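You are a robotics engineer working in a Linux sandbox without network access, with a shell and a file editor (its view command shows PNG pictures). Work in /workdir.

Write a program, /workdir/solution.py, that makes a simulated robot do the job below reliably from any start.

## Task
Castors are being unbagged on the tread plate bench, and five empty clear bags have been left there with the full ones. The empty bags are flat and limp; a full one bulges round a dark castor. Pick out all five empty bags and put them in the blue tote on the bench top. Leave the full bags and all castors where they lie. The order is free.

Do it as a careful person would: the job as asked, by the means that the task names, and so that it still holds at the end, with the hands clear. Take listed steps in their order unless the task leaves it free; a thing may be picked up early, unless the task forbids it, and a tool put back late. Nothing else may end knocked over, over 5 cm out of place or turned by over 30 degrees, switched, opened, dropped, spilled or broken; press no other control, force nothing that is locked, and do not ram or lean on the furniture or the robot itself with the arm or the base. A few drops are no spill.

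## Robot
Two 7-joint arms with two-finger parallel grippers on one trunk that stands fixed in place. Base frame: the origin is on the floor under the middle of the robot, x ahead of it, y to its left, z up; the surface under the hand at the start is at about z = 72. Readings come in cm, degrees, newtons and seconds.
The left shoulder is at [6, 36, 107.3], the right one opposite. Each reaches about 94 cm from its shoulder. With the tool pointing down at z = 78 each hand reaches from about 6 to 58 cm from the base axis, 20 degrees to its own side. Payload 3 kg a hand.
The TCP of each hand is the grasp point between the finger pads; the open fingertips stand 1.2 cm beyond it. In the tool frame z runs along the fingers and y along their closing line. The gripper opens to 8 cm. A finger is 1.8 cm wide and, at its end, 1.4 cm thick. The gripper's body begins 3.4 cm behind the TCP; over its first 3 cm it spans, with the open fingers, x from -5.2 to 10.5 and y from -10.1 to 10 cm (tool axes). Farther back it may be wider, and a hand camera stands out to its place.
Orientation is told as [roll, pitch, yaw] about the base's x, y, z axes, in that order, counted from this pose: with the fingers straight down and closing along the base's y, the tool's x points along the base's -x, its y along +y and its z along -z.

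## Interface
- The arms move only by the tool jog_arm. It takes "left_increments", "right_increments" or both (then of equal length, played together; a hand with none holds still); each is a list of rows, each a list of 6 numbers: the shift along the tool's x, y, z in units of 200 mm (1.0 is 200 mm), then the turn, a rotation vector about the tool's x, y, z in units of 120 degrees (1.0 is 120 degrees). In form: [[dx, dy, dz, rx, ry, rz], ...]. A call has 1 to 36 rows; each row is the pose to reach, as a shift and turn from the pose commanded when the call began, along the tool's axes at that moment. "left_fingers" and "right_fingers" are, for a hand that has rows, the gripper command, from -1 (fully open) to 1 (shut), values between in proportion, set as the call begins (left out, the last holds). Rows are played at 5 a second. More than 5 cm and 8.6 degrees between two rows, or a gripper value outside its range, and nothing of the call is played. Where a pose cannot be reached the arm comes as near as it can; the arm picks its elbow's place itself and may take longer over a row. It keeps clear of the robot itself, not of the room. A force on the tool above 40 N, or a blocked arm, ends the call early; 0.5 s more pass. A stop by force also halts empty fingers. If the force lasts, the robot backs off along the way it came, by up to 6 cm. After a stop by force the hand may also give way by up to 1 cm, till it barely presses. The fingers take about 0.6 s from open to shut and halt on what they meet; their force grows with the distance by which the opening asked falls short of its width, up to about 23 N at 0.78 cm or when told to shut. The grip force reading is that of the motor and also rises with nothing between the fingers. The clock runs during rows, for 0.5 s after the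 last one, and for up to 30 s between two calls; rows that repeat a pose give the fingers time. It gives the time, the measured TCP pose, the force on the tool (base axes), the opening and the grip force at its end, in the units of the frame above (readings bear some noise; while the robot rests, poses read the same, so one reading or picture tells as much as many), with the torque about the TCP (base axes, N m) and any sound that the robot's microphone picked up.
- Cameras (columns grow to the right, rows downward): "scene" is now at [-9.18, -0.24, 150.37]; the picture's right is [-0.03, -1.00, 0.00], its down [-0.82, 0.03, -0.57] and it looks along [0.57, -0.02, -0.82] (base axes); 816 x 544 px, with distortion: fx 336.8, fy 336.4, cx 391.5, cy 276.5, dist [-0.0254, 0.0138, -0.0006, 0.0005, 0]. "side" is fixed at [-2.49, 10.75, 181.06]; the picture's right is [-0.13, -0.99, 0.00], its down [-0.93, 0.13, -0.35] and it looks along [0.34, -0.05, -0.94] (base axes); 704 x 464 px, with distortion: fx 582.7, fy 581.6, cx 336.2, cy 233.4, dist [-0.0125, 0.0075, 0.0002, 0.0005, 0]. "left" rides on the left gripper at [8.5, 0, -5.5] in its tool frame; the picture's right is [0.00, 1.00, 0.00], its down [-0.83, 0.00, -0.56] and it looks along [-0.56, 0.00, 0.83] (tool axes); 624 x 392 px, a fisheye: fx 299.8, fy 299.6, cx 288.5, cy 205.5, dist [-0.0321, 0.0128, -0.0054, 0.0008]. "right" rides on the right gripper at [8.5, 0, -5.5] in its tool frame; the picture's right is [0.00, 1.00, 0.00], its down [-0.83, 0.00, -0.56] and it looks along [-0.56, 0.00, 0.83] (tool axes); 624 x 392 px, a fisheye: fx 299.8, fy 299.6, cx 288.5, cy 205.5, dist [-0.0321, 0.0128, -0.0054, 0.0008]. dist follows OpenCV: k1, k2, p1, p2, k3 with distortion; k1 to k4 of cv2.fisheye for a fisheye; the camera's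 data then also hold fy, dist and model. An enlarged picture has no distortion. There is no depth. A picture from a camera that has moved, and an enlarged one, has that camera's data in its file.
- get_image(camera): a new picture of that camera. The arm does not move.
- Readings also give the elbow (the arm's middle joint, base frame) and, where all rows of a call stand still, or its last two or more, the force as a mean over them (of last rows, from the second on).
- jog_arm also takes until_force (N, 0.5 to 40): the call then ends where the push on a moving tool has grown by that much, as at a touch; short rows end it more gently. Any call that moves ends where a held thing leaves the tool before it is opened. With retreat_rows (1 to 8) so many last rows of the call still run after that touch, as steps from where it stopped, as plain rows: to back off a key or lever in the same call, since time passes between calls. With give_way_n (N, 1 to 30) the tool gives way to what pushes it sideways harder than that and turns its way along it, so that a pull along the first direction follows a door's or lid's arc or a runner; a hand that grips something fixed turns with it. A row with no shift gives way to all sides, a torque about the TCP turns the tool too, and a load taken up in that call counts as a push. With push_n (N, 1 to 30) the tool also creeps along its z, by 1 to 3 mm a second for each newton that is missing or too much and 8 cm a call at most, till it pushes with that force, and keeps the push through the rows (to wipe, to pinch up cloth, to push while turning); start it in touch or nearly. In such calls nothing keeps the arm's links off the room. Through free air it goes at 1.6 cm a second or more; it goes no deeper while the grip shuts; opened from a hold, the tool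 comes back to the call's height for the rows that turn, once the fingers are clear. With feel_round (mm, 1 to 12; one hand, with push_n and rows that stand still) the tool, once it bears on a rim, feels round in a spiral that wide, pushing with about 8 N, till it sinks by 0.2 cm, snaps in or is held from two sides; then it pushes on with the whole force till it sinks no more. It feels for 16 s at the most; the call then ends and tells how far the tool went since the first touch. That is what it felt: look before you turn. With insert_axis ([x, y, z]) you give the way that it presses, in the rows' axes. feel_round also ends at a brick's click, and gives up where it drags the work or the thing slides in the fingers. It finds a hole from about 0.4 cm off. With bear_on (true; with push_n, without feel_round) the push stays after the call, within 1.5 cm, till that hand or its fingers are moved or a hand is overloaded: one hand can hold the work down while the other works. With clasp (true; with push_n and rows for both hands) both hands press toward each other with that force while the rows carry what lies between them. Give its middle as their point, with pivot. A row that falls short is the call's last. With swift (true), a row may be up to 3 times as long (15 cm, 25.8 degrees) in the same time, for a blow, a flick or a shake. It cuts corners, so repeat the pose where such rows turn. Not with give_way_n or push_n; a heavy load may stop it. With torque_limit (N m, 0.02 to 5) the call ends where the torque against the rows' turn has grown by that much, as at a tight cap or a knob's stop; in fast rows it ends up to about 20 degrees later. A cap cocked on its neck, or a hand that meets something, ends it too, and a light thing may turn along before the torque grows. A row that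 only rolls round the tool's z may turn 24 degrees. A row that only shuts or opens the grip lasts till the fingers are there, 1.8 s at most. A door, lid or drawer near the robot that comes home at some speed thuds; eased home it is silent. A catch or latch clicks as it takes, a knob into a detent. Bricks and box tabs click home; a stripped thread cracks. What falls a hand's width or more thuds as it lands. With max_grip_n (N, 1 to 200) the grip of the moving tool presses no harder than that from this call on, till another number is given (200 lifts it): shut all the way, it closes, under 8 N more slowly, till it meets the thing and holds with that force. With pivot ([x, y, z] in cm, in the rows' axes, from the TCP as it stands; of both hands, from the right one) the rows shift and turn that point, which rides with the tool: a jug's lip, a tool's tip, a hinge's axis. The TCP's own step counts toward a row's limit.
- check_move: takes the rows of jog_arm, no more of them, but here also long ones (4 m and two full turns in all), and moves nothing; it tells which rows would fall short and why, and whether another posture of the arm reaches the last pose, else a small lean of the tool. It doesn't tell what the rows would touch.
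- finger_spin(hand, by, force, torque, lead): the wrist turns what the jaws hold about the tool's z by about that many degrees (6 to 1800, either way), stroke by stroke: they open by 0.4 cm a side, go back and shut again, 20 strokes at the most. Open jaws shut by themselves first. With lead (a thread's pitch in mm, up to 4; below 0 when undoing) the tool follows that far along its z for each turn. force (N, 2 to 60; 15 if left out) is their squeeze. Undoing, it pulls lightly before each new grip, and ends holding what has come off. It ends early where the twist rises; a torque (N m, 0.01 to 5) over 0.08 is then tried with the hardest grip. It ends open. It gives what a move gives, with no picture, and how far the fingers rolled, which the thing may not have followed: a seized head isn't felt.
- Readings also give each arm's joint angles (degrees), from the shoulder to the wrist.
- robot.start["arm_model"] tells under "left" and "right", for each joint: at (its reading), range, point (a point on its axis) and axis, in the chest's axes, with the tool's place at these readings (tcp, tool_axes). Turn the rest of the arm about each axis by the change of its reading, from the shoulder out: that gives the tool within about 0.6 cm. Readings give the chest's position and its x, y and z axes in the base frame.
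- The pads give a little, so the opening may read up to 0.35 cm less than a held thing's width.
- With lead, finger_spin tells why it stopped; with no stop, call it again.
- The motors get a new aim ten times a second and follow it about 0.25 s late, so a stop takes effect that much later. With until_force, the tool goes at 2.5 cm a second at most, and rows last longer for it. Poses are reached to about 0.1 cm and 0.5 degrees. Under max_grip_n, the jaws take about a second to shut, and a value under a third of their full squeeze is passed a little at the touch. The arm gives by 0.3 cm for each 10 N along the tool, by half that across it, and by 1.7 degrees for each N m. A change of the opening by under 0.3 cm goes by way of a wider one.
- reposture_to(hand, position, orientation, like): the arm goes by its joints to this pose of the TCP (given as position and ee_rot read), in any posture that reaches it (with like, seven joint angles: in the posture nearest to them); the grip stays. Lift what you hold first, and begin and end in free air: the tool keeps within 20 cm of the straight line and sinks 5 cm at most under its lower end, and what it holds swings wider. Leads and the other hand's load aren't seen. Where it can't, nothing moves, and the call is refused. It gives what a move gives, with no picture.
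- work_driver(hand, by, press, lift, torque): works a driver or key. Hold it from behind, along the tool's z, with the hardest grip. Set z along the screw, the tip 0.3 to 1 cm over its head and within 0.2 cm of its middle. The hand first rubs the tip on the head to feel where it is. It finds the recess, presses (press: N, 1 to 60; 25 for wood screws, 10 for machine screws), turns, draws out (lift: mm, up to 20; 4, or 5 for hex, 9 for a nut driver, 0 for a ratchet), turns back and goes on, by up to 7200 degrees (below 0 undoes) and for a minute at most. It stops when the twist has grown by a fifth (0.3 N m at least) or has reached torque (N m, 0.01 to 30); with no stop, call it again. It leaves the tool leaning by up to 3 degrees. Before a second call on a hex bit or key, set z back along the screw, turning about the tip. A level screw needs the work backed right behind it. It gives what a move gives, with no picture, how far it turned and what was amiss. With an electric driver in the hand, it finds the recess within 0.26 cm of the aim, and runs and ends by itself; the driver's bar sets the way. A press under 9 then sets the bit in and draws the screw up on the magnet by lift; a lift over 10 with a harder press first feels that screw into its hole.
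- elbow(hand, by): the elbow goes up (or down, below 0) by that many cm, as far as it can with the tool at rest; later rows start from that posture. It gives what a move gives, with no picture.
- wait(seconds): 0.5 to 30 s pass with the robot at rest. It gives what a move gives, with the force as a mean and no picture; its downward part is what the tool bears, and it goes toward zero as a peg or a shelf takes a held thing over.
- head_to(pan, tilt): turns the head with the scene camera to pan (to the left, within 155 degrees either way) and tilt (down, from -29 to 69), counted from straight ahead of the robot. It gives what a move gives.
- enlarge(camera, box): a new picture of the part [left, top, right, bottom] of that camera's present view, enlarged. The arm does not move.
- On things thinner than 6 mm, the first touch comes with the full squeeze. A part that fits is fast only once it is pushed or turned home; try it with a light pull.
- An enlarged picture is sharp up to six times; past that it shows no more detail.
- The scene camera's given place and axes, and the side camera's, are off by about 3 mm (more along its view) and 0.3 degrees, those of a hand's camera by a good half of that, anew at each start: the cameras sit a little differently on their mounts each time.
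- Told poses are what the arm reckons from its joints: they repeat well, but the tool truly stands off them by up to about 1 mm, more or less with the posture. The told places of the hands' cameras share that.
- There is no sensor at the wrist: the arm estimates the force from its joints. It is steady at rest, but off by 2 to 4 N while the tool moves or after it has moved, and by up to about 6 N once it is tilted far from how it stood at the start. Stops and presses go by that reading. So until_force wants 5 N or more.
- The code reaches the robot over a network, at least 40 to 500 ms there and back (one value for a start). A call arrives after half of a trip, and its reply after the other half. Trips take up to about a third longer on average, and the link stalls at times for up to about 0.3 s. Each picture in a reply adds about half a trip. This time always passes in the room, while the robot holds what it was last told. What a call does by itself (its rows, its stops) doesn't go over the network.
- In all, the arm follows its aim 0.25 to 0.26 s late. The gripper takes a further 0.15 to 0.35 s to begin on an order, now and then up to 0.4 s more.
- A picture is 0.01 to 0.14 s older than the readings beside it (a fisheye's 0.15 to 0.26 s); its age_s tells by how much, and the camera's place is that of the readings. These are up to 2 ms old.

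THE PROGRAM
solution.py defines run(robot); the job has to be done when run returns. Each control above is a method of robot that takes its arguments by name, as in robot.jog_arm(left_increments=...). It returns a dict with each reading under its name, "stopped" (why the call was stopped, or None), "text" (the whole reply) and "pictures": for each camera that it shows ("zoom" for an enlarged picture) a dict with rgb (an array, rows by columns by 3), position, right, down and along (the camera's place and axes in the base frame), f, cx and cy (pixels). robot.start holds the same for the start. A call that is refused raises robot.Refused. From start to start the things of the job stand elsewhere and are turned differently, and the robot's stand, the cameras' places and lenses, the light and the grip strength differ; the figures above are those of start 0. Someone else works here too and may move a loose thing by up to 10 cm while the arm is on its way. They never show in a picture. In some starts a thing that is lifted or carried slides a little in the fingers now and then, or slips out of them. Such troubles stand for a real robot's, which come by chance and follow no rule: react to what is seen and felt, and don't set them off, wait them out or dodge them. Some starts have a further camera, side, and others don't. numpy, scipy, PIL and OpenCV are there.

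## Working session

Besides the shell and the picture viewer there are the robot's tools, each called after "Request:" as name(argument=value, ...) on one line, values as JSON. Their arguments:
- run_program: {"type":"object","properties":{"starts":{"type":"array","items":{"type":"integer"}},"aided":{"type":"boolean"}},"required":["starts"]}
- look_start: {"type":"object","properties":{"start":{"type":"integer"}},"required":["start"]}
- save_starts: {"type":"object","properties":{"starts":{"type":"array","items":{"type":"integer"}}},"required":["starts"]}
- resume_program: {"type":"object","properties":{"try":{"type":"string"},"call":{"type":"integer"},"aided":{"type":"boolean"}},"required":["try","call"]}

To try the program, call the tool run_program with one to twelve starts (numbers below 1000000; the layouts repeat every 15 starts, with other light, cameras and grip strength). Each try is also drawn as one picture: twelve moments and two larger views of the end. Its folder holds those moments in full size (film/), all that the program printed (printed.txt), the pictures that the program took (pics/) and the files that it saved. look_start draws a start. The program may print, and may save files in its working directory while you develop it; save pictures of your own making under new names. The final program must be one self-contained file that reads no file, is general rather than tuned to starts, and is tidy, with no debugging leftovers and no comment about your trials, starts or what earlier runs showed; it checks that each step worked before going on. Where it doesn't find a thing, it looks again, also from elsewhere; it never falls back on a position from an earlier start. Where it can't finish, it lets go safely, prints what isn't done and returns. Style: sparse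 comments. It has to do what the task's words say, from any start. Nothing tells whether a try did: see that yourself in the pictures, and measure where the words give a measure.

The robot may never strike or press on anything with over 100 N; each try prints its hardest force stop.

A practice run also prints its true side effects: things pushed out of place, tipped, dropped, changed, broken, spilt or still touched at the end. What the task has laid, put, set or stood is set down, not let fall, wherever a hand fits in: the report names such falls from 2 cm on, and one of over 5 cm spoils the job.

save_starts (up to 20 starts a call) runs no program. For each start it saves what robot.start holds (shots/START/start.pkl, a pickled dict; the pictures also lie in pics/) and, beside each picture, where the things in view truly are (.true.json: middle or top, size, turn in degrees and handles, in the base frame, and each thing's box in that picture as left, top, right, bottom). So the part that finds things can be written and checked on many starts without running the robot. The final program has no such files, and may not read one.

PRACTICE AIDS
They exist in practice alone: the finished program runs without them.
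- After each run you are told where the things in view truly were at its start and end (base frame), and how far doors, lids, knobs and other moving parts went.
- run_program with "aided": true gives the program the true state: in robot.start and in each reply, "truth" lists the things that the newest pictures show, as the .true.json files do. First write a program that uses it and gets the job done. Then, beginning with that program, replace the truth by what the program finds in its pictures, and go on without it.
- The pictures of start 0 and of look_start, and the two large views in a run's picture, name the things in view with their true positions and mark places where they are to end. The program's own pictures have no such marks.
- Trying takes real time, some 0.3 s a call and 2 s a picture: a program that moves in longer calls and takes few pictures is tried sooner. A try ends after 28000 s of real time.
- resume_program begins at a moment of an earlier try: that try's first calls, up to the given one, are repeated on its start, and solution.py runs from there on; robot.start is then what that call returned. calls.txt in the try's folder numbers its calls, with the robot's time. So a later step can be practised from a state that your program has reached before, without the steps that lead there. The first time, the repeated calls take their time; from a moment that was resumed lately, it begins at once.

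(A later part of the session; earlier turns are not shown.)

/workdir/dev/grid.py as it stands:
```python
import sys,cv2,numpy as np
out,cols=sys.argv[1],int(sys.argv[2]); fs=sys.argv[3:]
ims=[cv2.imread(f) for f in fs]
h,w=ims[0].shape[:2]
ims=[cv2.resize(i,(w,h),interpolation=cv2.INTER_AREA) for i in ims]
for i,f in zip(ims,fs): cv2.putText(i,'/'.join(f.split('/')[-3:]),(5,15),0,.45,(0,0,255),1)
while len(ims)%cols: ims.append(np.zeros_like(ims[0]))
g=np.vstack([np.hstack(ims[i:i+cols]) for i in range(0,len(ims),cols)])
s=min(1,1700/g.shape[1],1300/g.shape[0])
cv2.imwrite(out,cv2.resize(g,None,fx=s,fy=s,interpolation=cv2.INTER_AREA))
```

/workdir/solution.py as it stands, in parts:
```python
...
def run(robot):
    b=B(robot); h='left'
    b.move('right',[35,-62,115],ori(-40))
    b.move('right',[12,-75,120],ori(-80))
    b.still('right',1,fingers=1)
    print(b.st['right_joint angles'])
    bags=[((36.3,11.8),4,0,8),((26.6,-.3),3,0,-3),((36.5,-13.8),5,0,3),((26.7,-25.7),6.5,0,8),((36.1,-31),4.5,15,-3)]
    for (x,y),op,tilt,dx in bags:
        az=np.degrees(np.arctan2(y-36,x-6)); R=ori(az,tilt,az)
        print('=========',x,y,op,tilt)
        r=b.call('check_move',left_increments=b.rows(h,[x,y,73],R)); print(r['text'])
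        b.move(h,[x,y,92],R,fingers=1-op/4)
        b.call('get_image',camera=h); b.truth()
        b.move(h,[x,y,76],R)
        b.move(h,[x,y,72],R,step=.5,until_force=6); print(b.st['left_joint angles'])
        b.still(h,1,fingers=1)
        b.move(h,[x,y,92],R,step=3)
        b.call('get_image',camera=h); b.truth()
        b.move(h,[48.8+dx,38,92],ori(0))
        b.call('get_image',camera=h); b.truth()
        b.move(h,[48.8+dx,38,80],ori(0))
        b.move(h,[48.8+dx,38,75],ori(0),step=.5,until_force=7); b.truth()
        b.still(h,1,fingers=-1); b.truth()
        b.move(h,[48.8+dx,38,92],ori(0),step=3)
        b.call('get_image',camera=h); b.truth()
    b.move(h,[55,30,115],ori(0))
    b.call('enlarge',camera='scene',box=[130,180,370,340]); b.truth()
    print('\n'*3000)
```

Request:
run_program(starts=[0], aided=true)

```text
start 0: the program ran to its end; ended at 133 s after 80 calls; force stops 0; side effects: none; picture: runs/003_start0/film.png
truly, at the start (base frame, cm): leftmost empty polythene bag of the heap middle [36.3, 11.8, 73.0]; blue tote middle [48.8, 38.0, 78.0], turned -90.0 degrees; empty polythene bag middle [26.6, -0.3, 72.9]; empty polythene bag middle [36.5, -13.8, 73.0]; empty polythene bag middle [26.7, -25.7, 72.9]; frontmost empty polythene bag of the heap middle [37.3, -33.7, 73.1]; castor out of the front-row bag second from the ri middle [53.3, -30.2, 74.5], turned -89.0 degrees; front-row full polythene bag second from the right middle [52.3, -30.6, 74.0]; castor fork middle [51.4, -30.8, 74.0], turned to -2.6 degrees (shut 0.0, open 360.0); full polythene bag middle [52.1, -18.9, 74.0]; bagged castor middle [56.5, -18.8, 74.5], turned -95.0 degrees; castor fork middle [54.5, -19.2, 74.0], turned to -2.2 degrees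 (shut 0.0, open 360.0); castor wheel middle [49.6, -31.7, 73.6], turned to -0.4 degrees (shut 0.0, open 360.0); castor wheel middle [52.6, -19.9, 73.6], turned to -0.0 degrees (shut 0.0, open 360.0); full polythene bag middle [51.3, -41.8, 74.0]; bagged castor middle [50.0, -42.2, 74.5], turned 90.0 degrees
truly, at the end (base frame, cm): leftmost empty polythene bag of the heap middle [36.4, 12.2, 72.7]; blue tote middle [48.8, 38.0, 78.0], turned -90.0 degrees; empty polythene bag middle [45.4, 32.1, 73.2]; empty polythene bag middle [53.3, 31.4, 73.7]; empty polythene bag middle [57.2, 36.3, 73.7]; frontmost empty polythene bag of the heap middle [47.7, 35.3, 75.0]; bagged castor middle [64.8, 14.2, 74.5], turned 92.0 degrees
truly, parts that move: castor fork turns from 0 (shut) to 360 (open) degrees: -2.6 at the start, -2.6 to -2.6 on the way, -2.6 at the end; castor fork turns from 0 (shut) to 360 (open) degrees: -2.2 at the start, -2.2 to -2.2 on the way, -2.2 at the end; castor wheel turns from 0 (shut) to 360 (open) degrees: -0.4 at the start, -0.4 to -0.4 on the way, -0.4 at the end; castor wheel turns from 0 (shut) to 360 (open) degrees: -0 at the start, -0 to -0 on the way, -0 at the end; castor fork turns from 0 (shut) to 360 (open) degrees: -1.9 at the start, -1.9 to -1.9 on the way, -1.9 at the end; castor wheel turns from 0 (shut) to 360 (open) degrees: -0.1 at the start, -0.1 to -0.1 on the way, -0.1 at the end; castor fork turns from 0 (shut) to 360 (open) degrees: -1.6 at the start, -1.6 to -1.6 on the way, -1.6 at the end; castor wheel turns from 0 (shut) to 360 (open) degrees: -0.1 at the start, -0.1 to -0.1 on the way, -0.1 at the end
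```

```bash
cd /workdir; grep -v "^       \|^$" runs/003_start0/printed.txt | grep -v get_image | sed 's/left_increments/n/; s/>> jog_arm//' | cut -c1-125 | paste -sd' ' | sed 's/ {/\n{/g; s/=====/\n/'; ls runs/003_start0/pics/*.png | wc -l; P=runs/003_start0/pics; python3 dev/grid.py dev/g.png 4 $(ls $P/*left.png | tail -n +2)
```

```text
{'right_increments': 9} real 2.6 []    t 3.1 [35.09, -61.9, 114.98] [0.1, -0.1, -40.0] F [0.1, 0.9, -0.9] gap 7.99 0.0 stop None 
{'right_increments': 7} real 1.7 []    t 5.1 [11.94, -75.12, 120.11] [-0.1, -0.1, -79.9] F [-3.5, 0.2, 0.2] gap 7.99 0.0 stop None 
{'right_increments': 1, 'right_fingers': 1} real 3.0 []    t 7.6 [11.99, -75.15, 120.08] [-0.2, -0.1, -79.8] F [-3.3, 0.8, 0.4] gap 0.0 18.4 stop None [-39.9, -36.0, -31.2, 128.2, -18.1, 83.9, 15.8] 
==== 36.3 11.8 4 0 >> check_move
{'n': 10} real 0.2 [] every row is in reach 
{'n': 7, 'left_fingers': 0.0} real 2.7 []    t 9.7 [36.29, 11.88, 92.02] [0.2, 0.1, -38.6] F [-0.4, 0.4, -0.7] gap 4.0 0.2 stop None 
{'n': 4} real 2.7 []    t 11.3 [36.26, 11.64, 76.0] [0.0, 0.0, -38.5] F [0.1, 0.1, -1.1] gap 4.0 0.0 stop None 
{'n': 9, 'until_force': 6} real 6.3 []    t 13.4 [36.3, 11.72, 73.34] [0.0, 0.0, -38.5] F [-0.2, -0.1, 0.6] gap 4.0 0.0 stop stopped in row 8 (left hand): the force [33.0, 25.7, 1.2, 152.8, -19.7, 1.6, 15.4] 
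{'n': 1, 'left_fingers': 1} real 16.3 []    t 19.0 [36.28, 11.83, 73.35] [0.0, 0.0, -38.9] F [0.4, -0.5, -0.8] gap 0.0 0.1 stop None 
{'n': 7} real 8.3 []    t 20.9 [36.36, 11.87, 91.96] [-0.3, -0.2, -38.5] F [0.2, -0.1, -0.7] gap 0.0 0.0 stop None 
{'n': 8} real 3.9 []    t 24.0 [56.75, 37.91, 92.07] [0.1, 0.3, 0.1] F [0.4, -2.3, -0.9] gap 0.0 0.1 stop None 
{'n': 3} real 3.0 []    t 26.0 [56.86, 38.02, 80.01] [0.1, -0.1, 0.1] F [-0.8, 0.2, 0.2] gap 0.0 0.0 stop None 
{'n': 11, 'until_force': 7} real 4.2 []    t 28.8 [56.81, 38.04, 74.94] [0.1, -0.1, 0.1] F [1.1, -0.6, 0.3] gap 0.0 0.1 stop None 
{'n': 1, 'left_fingers': -1} real 1.7 []    t 30.5 [56.81, 38.04, 74.96] [0.1, -0.1, 0.1] F [1.4, -0.3, -0.3] gap 7.96 0.0 stop None 
{'n': 6} real 3.4 []    t 32.3 [56.81, 38.04, 92.05] [0.1, -0.1, 0.1] F [0.5, 0.2, -2.1] gap 7.96 0.0 stop None ========= 26.6 -0.3 3 0 >> check_move
{'n': 12} real 0.3 [] every row is in reach 
{'n': 11, 'left_fingers': 0.25} real 3.6 []    t 36.0 [26.39, -0.08, 92.19] [-0.1, -0.3, -60.8] F [-0.7, -0.6, 0.0] gap 3.02 0.1 stop None 
{'n': 4} real 3.4 []    t 38.2 [26.52, -0.33, 75.99] [0.0, -0.1, -60.7] F [0.9, -0.2, -0.3] gap 3.02 0.0 stop None 
{'n': 8, 'until_force': 6} real 7.0 []    t 40.2 [26.63, -0.34, 73.32] [0.0, 0.0, -60.2] F [-0.4, 0.0, 1.8] gap 3.02 0.1 stop stopped in row 7 (left hand): the forc [44.9, 28.1, 8.4, 146.4, -34.5, 6.9, 26.5] 
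{'n': 1, 'left_fingers': 1} real 20.3 []    t 45.8 [26.61, -0.31, 73.33] [0.0, -0.1, -60.1] F [-0.6, 0.3, 1.4] gap 0.18 3.0 stop None 
{'n': 7} real 8.9 []    t 47.8 [26.62, -0.38, 92.03] [-0.2, 0.3, -60.6] F [-0.6, -0.7, -2.2] gap 0.18 2.9 stop None 
{'n': 10} real 9.8 []    t 50.5 [45.75, 38.08, 92.04] [0.1, 0.0, -0.1] F [0.0, -1.7, -0.7] gap 0.18 2.7 stop None 
{'n': 3} real 4.9 []    t 51.8 [45.87, 37.93, 80.03] [-0.2, -0.1, 0.0] F [0.7, 0.6, 0.4] gap 0.18 2.8 stop None 
{'n': 11, 'until_force': 7} real 10.5 []    t 54.5 [45.78, 38.05, 74.97] [0.3, -0.1, 0.0] F [1.1, 0.1, 0.8] gap 0.18 3.0 stop None 
{'n': 1, 'left_fingers': -1} real 4.4 []    t 56.1 [45.78, 38.05, 74.97] [0.3, -0.1, 0.0] F [0.9, -0.3, 0.6] gap 7.99 0.0 stop None 
{'n': 6} real 4.0 []    t 57.9 [45.79, 38.08, 91.99] [-0.2, 0.0, 0.0] F [-0.9, -0.3, -1.8] gap 7.99 0.1 stop None ========= 36.5 -13.8 5 0 >> check_move
{'n': 13} real 0.3 [] every row is in reach 
{'n': 12, 'left_fingers': -0.25} real 3.1 []    t 61.0 [36.69, -13.97, 92.04] [-0.1, 0.3, -58.2] F [-1.0, -0.1, -1.2] gap 4.97 0.1 stop None 
{'n': 4} real 1.7 []    t 62.5 [36.52, -13.76, 75.94] [0.0, -0.3, -58.6] F [0.2, 0.6, 0.1] gap 4.97 0.1 stop None 
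{'n': 8, 'until_force': 6} real 6.4 []    t 64.6 [36.54, -13.8, 73.34] [0.0, -0.3, -58.6] F [0.1, 0.3, 0.0] gap 4.97 0.0 stop stopped in row 7 (left hand): the forc [36.0, 43.5, 20.3, 114.7, -31.8, 26.9, 21.3] 
{'n': 1, 'left_fingers': 1} real 20.8 []    t 70.2 [36.49, -13.78, 73.39] [0.2, 0.0, -58.6] F [-1.2, -0.4, -0.2] gap 0.22 4.6 stop None 
{'n': 7} real 10.0 []    t 72.1 [36.54, -13.69, 91.9] [-0.2, 0.0, -58.7] F [0.4, -0.9, -2.0] gap 0.22 4.3 stop None 
{'n': 12} real 13.9 []    t 75.2 [51.61, 38.02, 92.11] [-0.1, 0.0, 0.1] F [0.1, -1.1, -0.1] gap 0.22 4.6 stop None 
{'n': 3} real 5.3 []    t 76.5 [51.87, 38.04, 79.96] [0.1, 0.0, 0.0] F [-1.1, -0.5, 0.2] gap 0.22 4.3 stop None 
{'n': 10, 'until_force': 7} real 11.6 []    t 79.1 [51.76, 38.0, 74.98] [0.1, 0.0, 0.0] F [0.7, 0.3, 0.2] gap 0.22 4.1 stop None 
{'n': 1, 'left_fingers': -1} real 5.8 []    t 80.7 [51.76, 38.0, 75.0] [0.1, 0.0, 0.0] F [0.6, 0.1, 0.3] gap 7.99 0.1 stop None 
{'n': 6} real 3.3 []    t 82.4 [51.7, 37.96, 91.95] [0.1, -0.1, 0.0] F [0.2, -0.1, -1.1] gap 7.99 0.0 stop None ========= 26.7 -25.7 6.5 0 >> check_move
{'n': 16} real 0.3 [] every row is in reach 
{'n': 16, 'left_fingers': -0.625} real 4.2 []    t 86.4 [26.9, -25.7, 92.25] [-0.1, -0.1, -71.4] F [0.9, 0.8, -0.4] gap 6.52 0.0 stop None 
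{'n': 4} real 2.4 []    t 88.0 [26.71, -25.76, 75.99] [0.2, -0.1, -71.3] F [0.2, 0.3, 0.9] gap 6.52 0.1 stop None 
{'n': 8, 'until_force': 6} real 5.9 []    t 90.0 [26.67, -25.75, 73.32] [0.0, -0.1, -71.4] F [0.2, 0.3, 0.1] gap 6.52 0.1 stop stopped in row 7 (left hand): the for [47.4, 52.6, 25.4, 98.4, -34.5, 37.0, 20.9] 
{'n': 1, 'left_fingers': 1} real 11.1 []    t 92.8 [26.72, -25.71, 73.39] [0.0, 0.0, -71.4] F [-0.1, -0.7, -0.4] gap 0.18 23.3 stop None 
{'n': 7} real 9.0 []    t 94.8 [26.73, -25.7, 91.93] [0.0, 0.0, -71.4] F [0.9, 0.0, -0.9] gap 0.18 22.5 stop None 
{'n': 16} real 16.6 []    t 98.7 [56.94, 37.98, 91.89] [-0.3, 0.3, 0.0] F [-0.8, 0.2, -1.1] gap 0.18 23.2 stop None 
{'n': 3} real 5.1 []    t 100.0 [56.9, 38.03, 80.04] [0.1, -0.2, -0.1] F [0.2, -0.5, 1.3] gap 0.18 23.4 stop None 
{'n': 11, 'until_force': 7} real 11.7 []    t 102.7 [56.77, 37.98, 74.95] [0.1, -0.2, -0.1] F [-0.5, -0.8, 0.8] gap 0.18 22.9 stop None 
{'n': 1, 'left_fingers': -1} real 6.2 []    t 104.3 [56.76, 37.99, 74.95] [0.1, -0.2, -0.1] F [-0.6, -0.7, 0.2] gap 7.99 0.1 stop None 
{'n': 6} real 5.9 []    t 106.1 [56.86, 37.99, 91.96] [0.2, 0.1, -0.1] F [0.7, -0.4, -1.8] gap 7.99 0.0 stop None ========= 36.1 -31 4.5 15 >> check_move
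{'n': 17} real 0.3 [] every row is in reach 
{'n': 17, 'left_fingers': -0.125} real 4.9 []    t 111.0 [36.37, -31.01, 92.34] [-0.3, -15.0, -65.5] F [-0.6, -0.8, -1.1] gap 4.46 0.0 stop None 
{'n': 4} real 3.4 []    t 113.4 [36.11, -31.05, 75.9] [0.1, -15.0, -66.1] F [0.3, 0.0, 0.1] gap 4.46 0.2 stop None 
{'n': 8, 'until_force': 6} real 6.3 []    t 115.4 [36.08, -31.11, 73.52] [0.1, -14.9, -65.6] F [-0.7, -0.4, 0.7] gap 4.46 0.1 stop stopped in row 7 (left hand): the [48.8, 59.1, 18.5, 86.7, -34.7, 24.3, 21.4] 
{'n': 1, 'left_fingers': 1} real 8.0 []    t 117.4 [36.08, -31.02, 73.5] [0.1, -14.9, -65.6] F [-0.5, -0.5, 0.6] gap 0.14 23.1 stop None 
{'n': 7} real 8.4 []    t 119.3 [36.1, -30.91, 91.95] [0.1, -15.1, -66.1] F [0.0, 0.7, -3.0] gap 0.14 23.0 stop None 
{'n': 16} real 11.3 []    t 123.2 [45.6, 38.03, 91.91] [-0.3, 0.3, 0.2] F [0.1, -1.9, -0.3] gap 0.18 22.9 stop None 
{'n': 3} real 5.8 []    t 124.5 [45.88, 37.96, 79.92] [0.2, 0.0, 0.2] F [-0.2, -1.0, -0.2] gap 0.18 23.1 stop None 
{'n': 10, 'until_force': 7} real 14.7 []    t 127.1 [45.78, 38.05, 75.04] [0.2, -0.4, -0.4] F [-0.1, 0.4, -0.1] gap 0.18 22.9 stop None 
{'n': 1, 'left_fingers': -1} real 8.8 []    t 129.0 [45.78, 38.04, 75.04] [0.2, -0.4, -0.4] F [-0.4, 0.3, -0.1] gap 7.99 0.1 stop None 
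{'n': 6} real 5.5 []    t 130.8 [45.83, 38.08, 92.02] [-0.3, 0.2, 0.1] F [-0.8, 0.1, -1.5] gap 7.99 0.0 stop None 
{'n': 6} real 2.2 []    t 132.7 [55.06, 30.01, 115.0] [-0.1, 0.1, 0.0] F [-0.4, -1.3, -1.3] gap 7.99 0.0 stop None >> enlarge
{'camera': 'scene', 'box': [130, 180, 370, 340]} real 2.9 ['zoom']
25
```

View /workdir/dev/g.png

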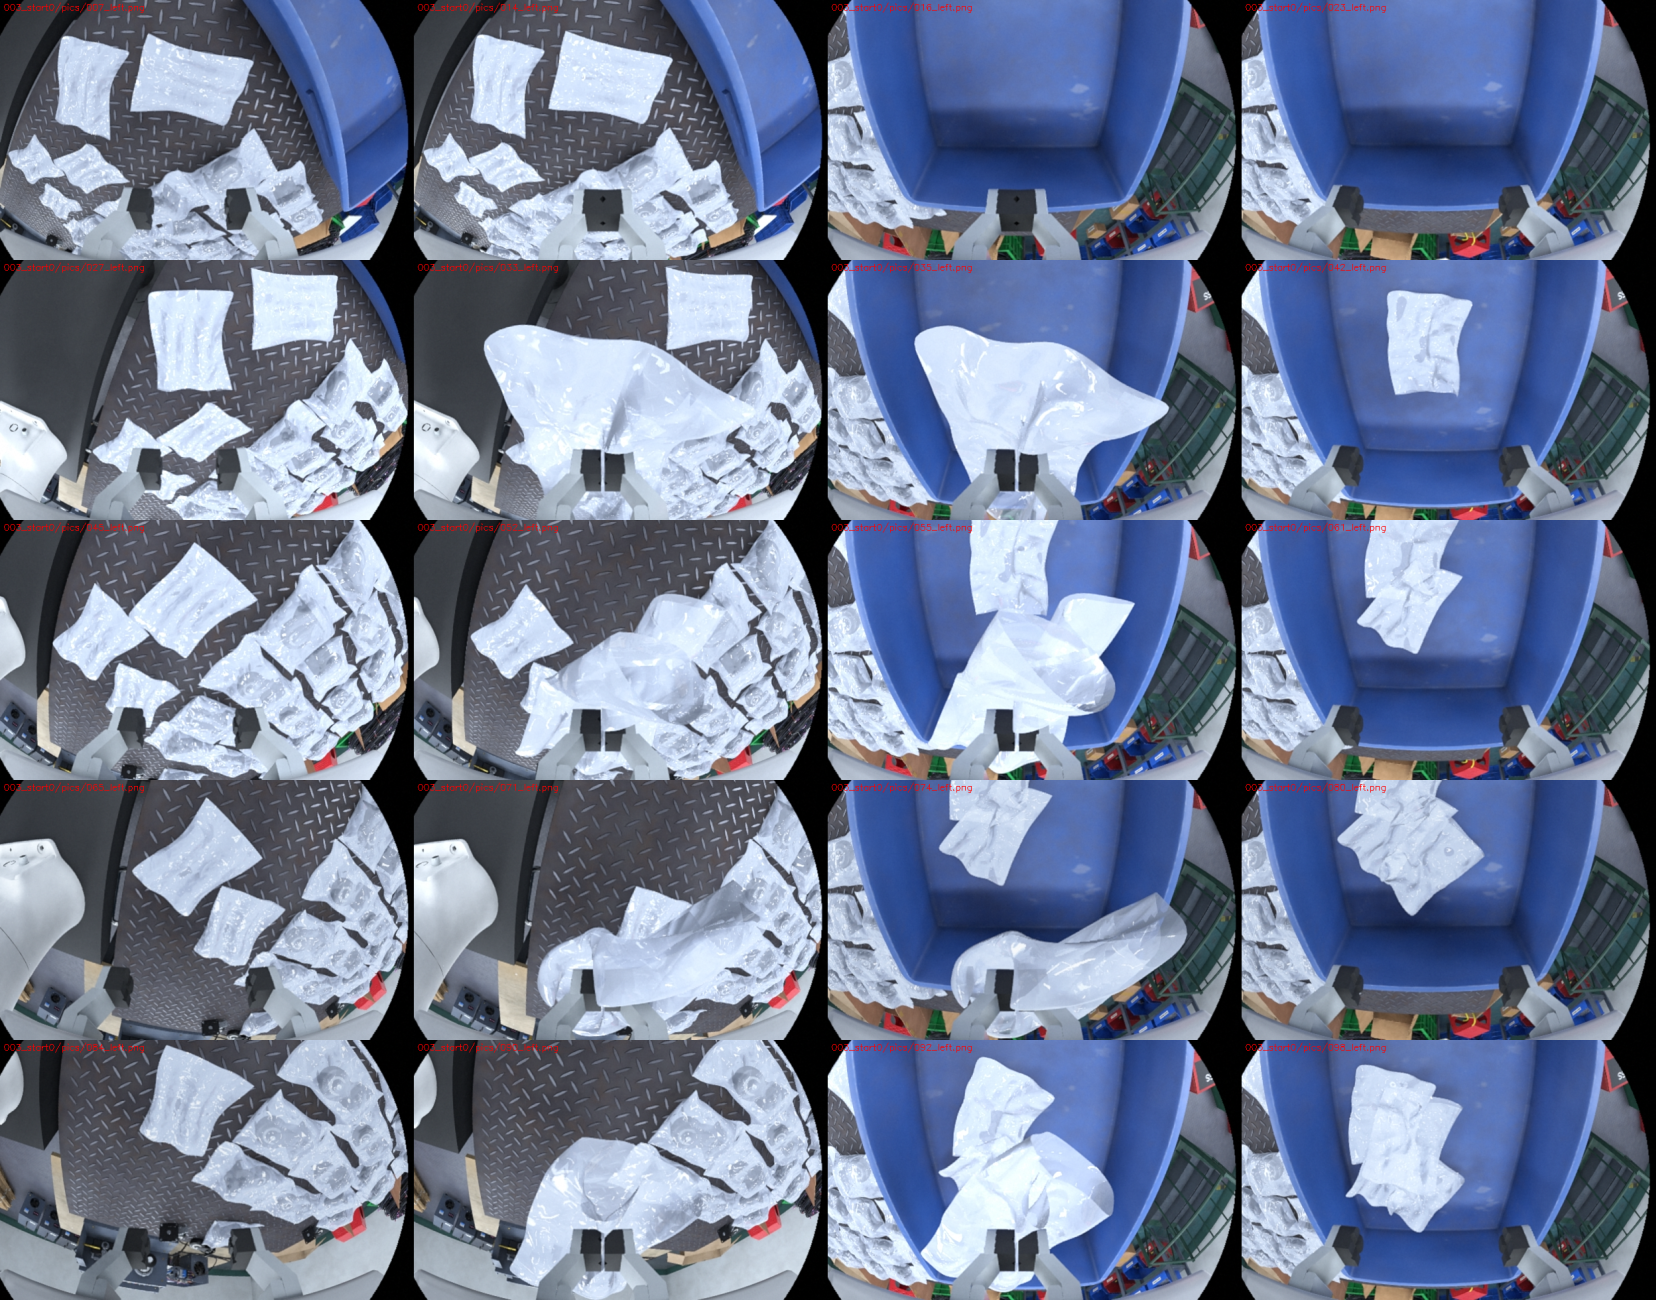

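Request:
save_starts(starts=[15,16,17,18,19,20,21,22,23,24,25,26,27,28,29,32,33,35,38,42])

```text
shots/15: start.pkl, pics/000_scene.true.json, pics/000_right.true.json, pics/000_left.true.json, pics/000_side.true.json
shots/16: start.pkl, pics/000_scene.true.json, pics/000_right.true.json, pics/000_left.true.json, pics/000_side.true.json
shots/17: start.pkl, pics/000_scene.true.json, pics/000_right.true.json, pics/000_left.true.json, pics/000_side.true.json
shots/18: start.pkl, pics/000_scene.true.json, pics/000_right.true.json, pics/000_left.true.json, pics/000_side.true.json
shots/19: start.pkl, pics/000_scene.true.json, pics/000_right.true.json, pics/000_left.true.json, pics/000_side.true.json
shots/20: start.pkl, pics/000_scene.true.json, pics/000_right.true.json, pics/000_left.true.json, pics/000_side.true.json
shots/21: start.pkl, pics/000_scene.true.json, pics/000_right.true.json, pics/000_left.true.json, pics/000_side.true.json
shots/22: start.pkl, pics/000_scene.true.json, pics/000_right.true.json, pics/000_left.true.json, pics/000_side.true.json
shots/23: start.pkl, pics/000_scene.true.json, pics/000_right.true.json, pics/000_left.true.json, pics/000_side.true.json
shots/24: start.pkl, pics/000_scene.true.json, pics/000_right.true.json, pics/000_left.true.json, pics/000_side.true.json
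shots/25: start.pkl, pics/000_scene.true.json, pics/000_right.true.json, pics/000_left.true.json, pics/000_side.true.json
shots/26: start.pkl, pics/000_scene.true.json, pics/000_right.true.json, pics/000_left.true.json, pics/000_side.true.json
shots/27: start.pkl, pics/000_scene.true.json, pics/000_right.true.json, pics/000_left.true.json, pics/000_side.true.json
shots/28: start.pkl, pics/000_scene.true.json, pics/000_right.true.json, pics/000_left.true.json, pics/000_side.true.json
shots/29: start.pkl, pics/000_scene.true.json, pics/000_right.true.json, pics/000_left.true.json, pics/000_side.true.json
shots/32: start.pkl, pics/000_scene.true.json, pics/000_right.true.json, pics/000_left.true.json, pics/000_side.true.json
shots/33: start.pkl, pics/000_scene.true.json, pics/000_right.true.json, pics/000_left.true.json, pics/000_side.true.json
shots/35: start.pkl, pics/000_scene.true.json, pics/000_right.true.json, pics/000_left.true.json, pics/000_side.true.json
shots/38: start.pkl, pics/000_scene.true.json, pics/000_right.true.json, pics/000_left.true.json, pics/000_side.true.json
shots/42: start.pkl, pics/000_scene.true.json, pics/000_right.true.json, pics/000_left.true.json, pics/000_side.true.json
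```

```bash
cd /workdir; cat > dev/vis.py <<'E'
import numpy as np, cv2, pickle, json, glob, os
def project(pic,pts):
    d=pts-pic['position']
    x,y,z=d@pic['right'],d@pic['down'],d@pic['along']
    k=pic.get('dist')
    if pic.get('model')=='fisheye':
        r=np.hypot(x,y)+1e-9; t=np.arctan2(r,z); t2=t*t
        s=t*(1+t2*(k[0]+t2*(k[1]+t2*(k[2]+t2*k[3]))))/r
        a,b=x*s,y*s; ok=t<1.08
    else:
        ok=z>1; z=np.maximum(z,1); a,b=x/z,y/z
        if k is not None:
            r2=a*a+b*b; s=1+r2*(k[0]+r2*(k[1]+r2*k[4]))
            a,b=a*s+2*k[2]*a*b+k[3]*(r2+2*a*a),b*s+k[2]*(r2+2*b*b)+2*k[3]*a*b
    return pic['f']*a+pic['cx'],pic.get('fy',pic['f'])*b+pic['cy'],ok
def ortho(pic,x0,x1,y0,y1,z=73.3,res=.2):
    X,Y=np.meshgrid(np.arange(x1,x0,-res),np.arange(y1,y0,-res),indexing='ij')
    u,v,ok=project(pic,np.dstack([X,Y,np.full_like(X,z)]))
    o=cv2.remap(pic['rgb'],u.astype('f4'),v.astype('f4'),cv2.INTER_LINEAR); o[~ok]=0
    return o
def load(f):
    p=json.load(open(f[:-4]+'.json'))
    p={k:(np.array(v) if isinstance(v,list) else v) for k,v in p.items()}
    p['rgb']=cv2.imread(f)[:,:,::-1].copy(); return p
def shot(i):
    s=pickle.load(open(f'/workdir/shots/{i}/start.pkl','rb'))
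    th=[]
    for f in glob.glob(f'/workdir/shots/{i}/pics/*.true.json'):
        for t in json.load(open(f))['things']:
            if not any(t['centre']==o['centre'] for o in th): th.append(t)
    return s,th
def offset(th):
    return np.array([t for t in th if t['name'].startswith('leftmost')][0]['centre'][:2])-[36.3,11.8]
SH=sorted(int(x) for x in os.listdir('/workdir/shots'))
E
cat > dev/t1.py <<'E'
from vis import *
ims=[]
fulls=[]
for i in SH:
    s,th=shot(i); o=offset(th)
    t=[t for t in th if 'tote' in t['name']][0]
    if i>=15: print(i,o.round(1),t['centre'],t['yaw'],list(s['pictures']),s['left_finger_gap'],s['right_finger_gap'],s['left_position'],s['pictures']['left']['cx'],s['pictures']['left']['f'])
    for t in th:
        if 'full' in t['name']:
            c=np.array(t['centre'][:2])-o
            if not any(np.hypot(*(c-f))<2 for f in fulls): fulls.append(c)
    if i%15 in(2,3,5,8,12) and len(ims)<12:
        h='left' if s['left_position'][0]<s['right_position'][0] else 'right'
        ims.append(ortho(s['pictures'][h],15+o[0],75+o[0],-55+o[1],25+o[1])[:300,:400,::-1])
print(len(fulls),np.round(fulls,1).tolist()); np.save('dev/fulls.npy',fulls)
cv2.imwrite('dev/g.png',np.vstack([np.hstack(ims[i:i+4]) for i in range(0,12,4)]))
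E
python3 dev/t1.py
```

```text
15 [0. 0.] [48.8, 38.0, 78.0] -90.0 ['scene', 'right', 'left', 'side'] 8.0 8.0 [61.67, 24.57, 112.39] 288.5 299.8
16 [  0. -10.] [44.7, 28.0, 78.0] -90.0 ['scene', 'right', 'left', 'side'] 8.0 8.0 [40.89, 3.86, 108.77] 288.5 299.8
17 [  5. -15.] [47.2, 24.7, 78.0] -90.0 ['scene', 'right', 'left', 'side'] 8.01 8.01 [48.51, 1.05, 114.68] 288.5 299.8
18 [ 0. 30.] [48.7, 68.0, 78.0] -90.0 ['scene', 'right', 'left', 'side'] 8.0 8.0 [35.94, 41.37, 106.91] 288.5 299.8
19 [ 35. -45.] [68.6, -7.0, 78.0] -90.0 ['scene', 'right', 'left', 'side'] 7.99 7.99 [55.44, 14.81, 108.53] 288.5 299.8
20 [  5. -15.] [37.9, 23.0, 78.0] -90.0 ['scene', 'right', 'left', 'side'] 7.99 7.99 [33.35, 4.1, 113.66] 288.5 299.8
21 [ 0. 50.] [47.0, 91.4, 78.0] 92.0 ['scene', 'right', 'left', 'side'] 7.99 7.99 [35.0, 43.26, 109.49] 288.5 299.8
22 [0. 0.] [40.6, 39.1, 78.0] 95.0 ['scene', 'right', 'left', 'side'] 8.0 8.0 [60.57, 31.51, 109.44] 288.5 299.8
23 [ 0. 50.] [36.3, 90.9, 78.0] 93.0 ['scene', 'right', 'left', 'side'] 8.01 8.01 [31.14, 44.67, 115.82] 288.5 299.8
24 [ 0. 40.] [35.7, 80.2, 78.0] 84.0 ['scene', 'right', 'left', 'side'] 8.0 8.0 [46.74, 51.42, 107.56] 288.5 299.8
25 [ 45. -40.] [78.5, -2.0, 78.0] -90.0 ['scene', 'right', 'left', 'side'] 8.01 8.01 [54.77, 18.74, 105.42] 288.5 299.8
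26 [0. 0.] [40.0, 41.8, 78.0] -90.0 ['scene', 'right', 'left', 'side'] 8.02 8.02 [58.26, 22.19, 112.24] 288.5 299.8
27 [  5. -15.] [41.1, 23.0, 78.0] -90.0 ['scene', 'right', 'left', 'side'] 8.01 8.01 [40.86, 3.97, 106.32] 288.5 299.8
28 [ 5. -5.] [54.5, 35.9, 78.0] -90.0 ['scene', 'right', 'left', 'side'] 8.01 8.01 [51.19, 16.75, 111.52] 288.5 299.8
29 [ 40. -40.] [72.7, -2.0, 78.0] -90.0 ['scene', 'right', 'left', 'side'] 8.0 8.0 [52.22, 22.53, 113.08] 288.5 299.8
32 [  5. -15.] [47.2, 24.7, 78.0] -90.0 ['scene', 'right', 'left', 'side'] 8.01 8.01 [40.86, 3.79, 110.35] 288.5 299.8
33 [ 0. 30.] [48.7, 68.0, 78.0] -90.0 ['scene', 'right', 'left', 'side'] 8.01 8.01 [36.87, 53.1, 114.32] 288.5 299.8
35 [  5. -15.] [37.9, 23.0, 78.0] -90.0 ['scene', 'right', 'left', 'side'] 7.99 7.99 [40.95, 3.13, 107.98] 288.5 299.8
38 [ 0. 50.] [36.3, 90.9, 78.0] 93.0 ['scene', 'right', 'left', 'side'] 8.02 8.02 [36.71, 41.21, 113.34] 288.5 299.8
42 [  5. -15.] [41.1, 23.0, 78.0] -90.0 ['scene', 'right', 'left', 'side'] 8.01 8.01 [61.21, -1.83, 111.69] 288.5 299.8
10 [[52.3, -30.6], [52.1, -18.9], [51.3, -41.8], [66.1, 14.6], [81.6, 15.2], [53.0, 8.3], [51.4, -6.1], [66.4, -21.0], [65.8, -43.6], [66.2, -32.3]]
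```

View /workdir/dev/g.png

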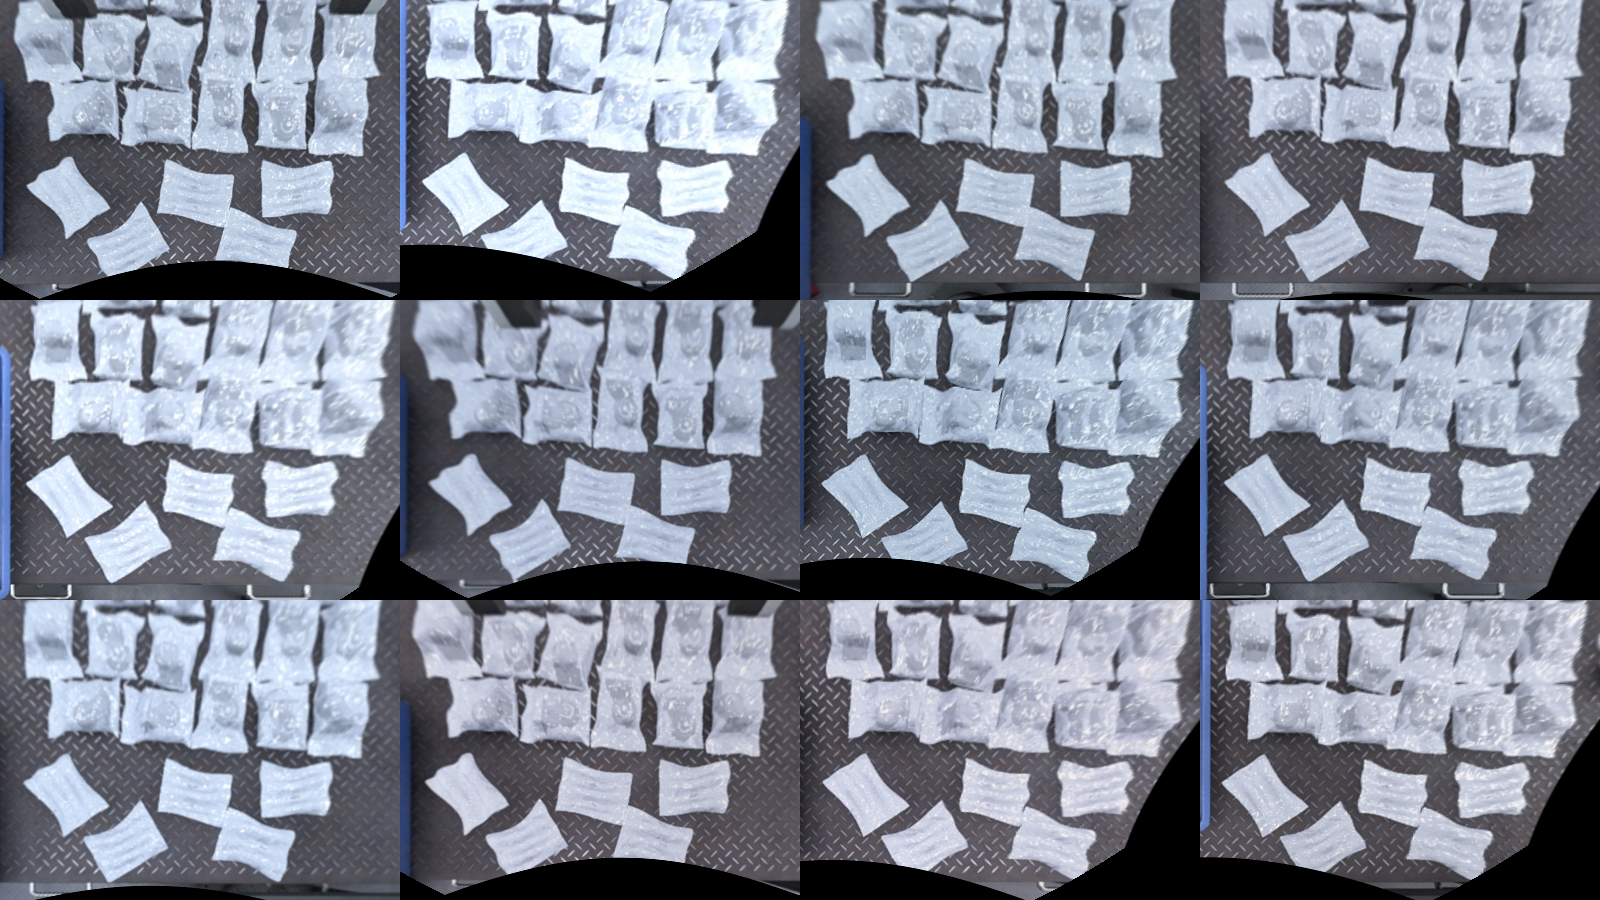

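```bash
cd /workdir; cat > dev/t2.py <<'E'
from vis import *
def col(p,x,y,z=73.3,r=2.5):
    o=ortho(p,x-r,x+r,y-r,y+r,z).reshape(-1,3); return np.median(o,0).astype(int)
for i in SH[:30]:
    s,th=shot(i); o=offset(th)
    t=[t for t in th if 'tote' in t['name']][0]['centre']
    p=s['pictures']['scene']; q=s['pictures']['left']
    print(i,'bag',col(p,36.5+o[0],-13.8+o[1]),'bench',col(p,39+o[0],o[1]),'tote',col(p,t[0]+5,t[1]),'| hand bag',col(q,53+o[0],12+o[1],r=1.5),'bench',col(q,74+o[0],22+o[1],72,1),'tote',col(q,t[0]+5,t[1]),'paper',col(q,82+o[0],37+o[1],72,1.5))
ims=[]
for i in (2,3,10,8,9,14):
    s,th=shot(i); o=offset(th)
    ims.append(ortho(s['pictures']['scene'],0+o[0],120+o[0],-100+o[1],70+o[1],res=.3)[:400,:566,::-1])
cv2.imwrite('dev/g.png',np.vstack([np.hstack(ims[i:i+3]) for i in range(0,6,3)]))
E
python3 dev/t2.py
```

```text
0 bag [159 170 194] bench [64 64 72] tote [ 75  95 152] | hand bag [180 196 221] bench [65 65 74] tote [ 82 106 168] paper [207 206 220]
1 bag [149 169 196] bench [61 64 73] tote [ 68  90 145] | hand bag [154 164 185] bench [60 58 65] tote [0 0 0] paper [182 178 190]
2 bag [177 193 218] bench [70 71 78] tote [ 86 108 168] | hand bag [178 195 221] bench [66 66 75] tote [ 78 102 164] paper [195 196 210]
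3 bag [217 229 251] bench [87 86 96] tote [ 97 123 196] | hand bag [226 243 254] bench [ 91  91 103] tote [109 138 212] paper [224 235 253]
4 bag [145 159 182] bench [59 61 69] tote [ 73  94 148] | hand bag [ 79 113 195] bench [67 71 76] tote [ 94 119 189] paper [190 186 200]
5 bag [176 187 208] bench [68 67 74] tote [ 83 102 156] | hand bag [233 240 254] bench [98 92 99] tote [102 124 187] paper [254 253 254]
6 bag [160 169 190] bench [67 66 73] tote [ 70  88 142] | hand bag [223 233 252] bench [88 86 95] tote [101 127 195] paper [194 188 199]
7 bag [181 189 211] bench [74 72 80] tote [ 83 101 156] | hand bag [194 206 233] bench [69 67 75] tote [ 91 110 167] paper [202 196 210]
8 bag [147 151 167] bench [59 56 61] tote [ 64  79 127] | hand bag [200 211 231] bench [84 83 90] tote [ 87 112 174] paper [229 224 233]
9 bag [209 227 252] bench [ 90  91 103] tote [ 99 130 205] | hand bag [193 205 226] bench [80 78 86] tote [ 95 121 184] paper [208 203 213]
10 bag [141 156 177] bench [56 58 65] tote [ 67  88 139] | hand bag [ 50  86 164] bench [ 50  80 150] tote [ 87 113 177] paper [185 188 197]
11 bag [193 208 233] bench [75 75 85] tote [ 91 117 183] | hand bag [184 203 232] bench [74 76 87] tote [ 84 111 180] paper [199 202 217]
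12 bag [160 179 205] bench [59 62 70] tote [ 76  99 158] | hand bag [225 240 254] bench [ 93  92 100] tote [100 126 195] paper [247 246 250]
13 bag [165 176 198] bench [69 68 76] tote [ 78  97 153] | hand bag [209 222 247] bench [84 82 90] tote [ 94 118 185] paper [106 133 200]
14 bag [194 208 233] bench [81 82 91] tote [ 99 123 189] | hand bag [ 63  99 185] bench [104 110 119] tote [ 97 122 193] paper [205 201 215]
15 bag [189 200 226] bench [77 76 84] tote [ 86 106 166] | hand bag [175 193 220] bench [61 63 71] tote [ 75  98 157] paper [197 199 215]
16 bag [197 210 236] bench [79 79 88] tote [ 98 122 187] | hand bag [193 211 239] bench [75 75 84] tote [ 87 114 180] paper [202 204 216]
17 bag [164 168 185] bench [64 61 66] tote [ 80  94 144] | hand bag [229 236 254] bench [ 97  92 102] tote [104 128 199] paper [255 254 255]
18 bag [166 184 208] bench [62 64 71] tote [ 74 100 162] | hand bag [182 200 221] bench [71 73 80] tote [ 82 108 169] paper [ 51  78 141]
19 bag [164 177 198] bench [60 61 68] tote [ 81 103 159] | hand bag [ 54  97 187] bench [39 46 54] tote [ 82 116 189] paper [209 224 246]
20 bag [168 182 201] bench [62 63 69] tote [ 80 100 154] | hand bag [191 204 225] bench [78 76 84] tote [ 83 106 165] paper [210 208 217]
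21 bag [182 194 219] bench [78 77 85] tote [ 81 104 167] | hand bag [207 222 243] bench [85 86 93] tote [ 89 117 180] paper [235 233 242]
22 bag [192 205 230] bench [80 80 90] tote [ 90 113 174] | hand bag [171 183 206] bench [59 58 64] tote [0 0 0] paper [173 170 181]
23 bag [168 182 206] bench [70 70 78] tote [ 73  96 156] | hand bag [208 224 248] bench [85 86 96] tote [ 89 117 183] paper [153 167 180]
24 bag [182 196 221] bench [76 76 84] tote [ 84 108 172] | hand bag [227 238 254] bench [95 91 98] tote [108 133 202] paper [241 237 241]
25 bag [163 170 189] bench [68 66 73] tote [ 82 101 154] | hand bag [ 56  91 167] bench [77 78 86] tote [ 95 116 178] paper [180 173 180]
26 bag [181 191 213] bench [75 73 81] tote [ 84 105 164] | hand bag [202 209 233] bench [75 71 77] tote [ 89 108 169] paper [219 209 220]
27 bag [143 149 168] bench [55 53 59] tote [ 69  84 130] | hand bag [203 216 235] bench [84 83 90] tote [ 88 112 173] paper [188 187 195]
28 bag [155 167 190] bench [65 66 74] tote [ 75  95 152] | hand bag [202 219 245] bench [79 78 88] tote [ 92 117 183] paper [186 186 224]
29 bag [182 189 208] bench [77 74 81] tote [ 93 112 169] | hand bag [119 159 241] bench [87 92 99] tote [107 138 219] paper [187 188 201]
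```

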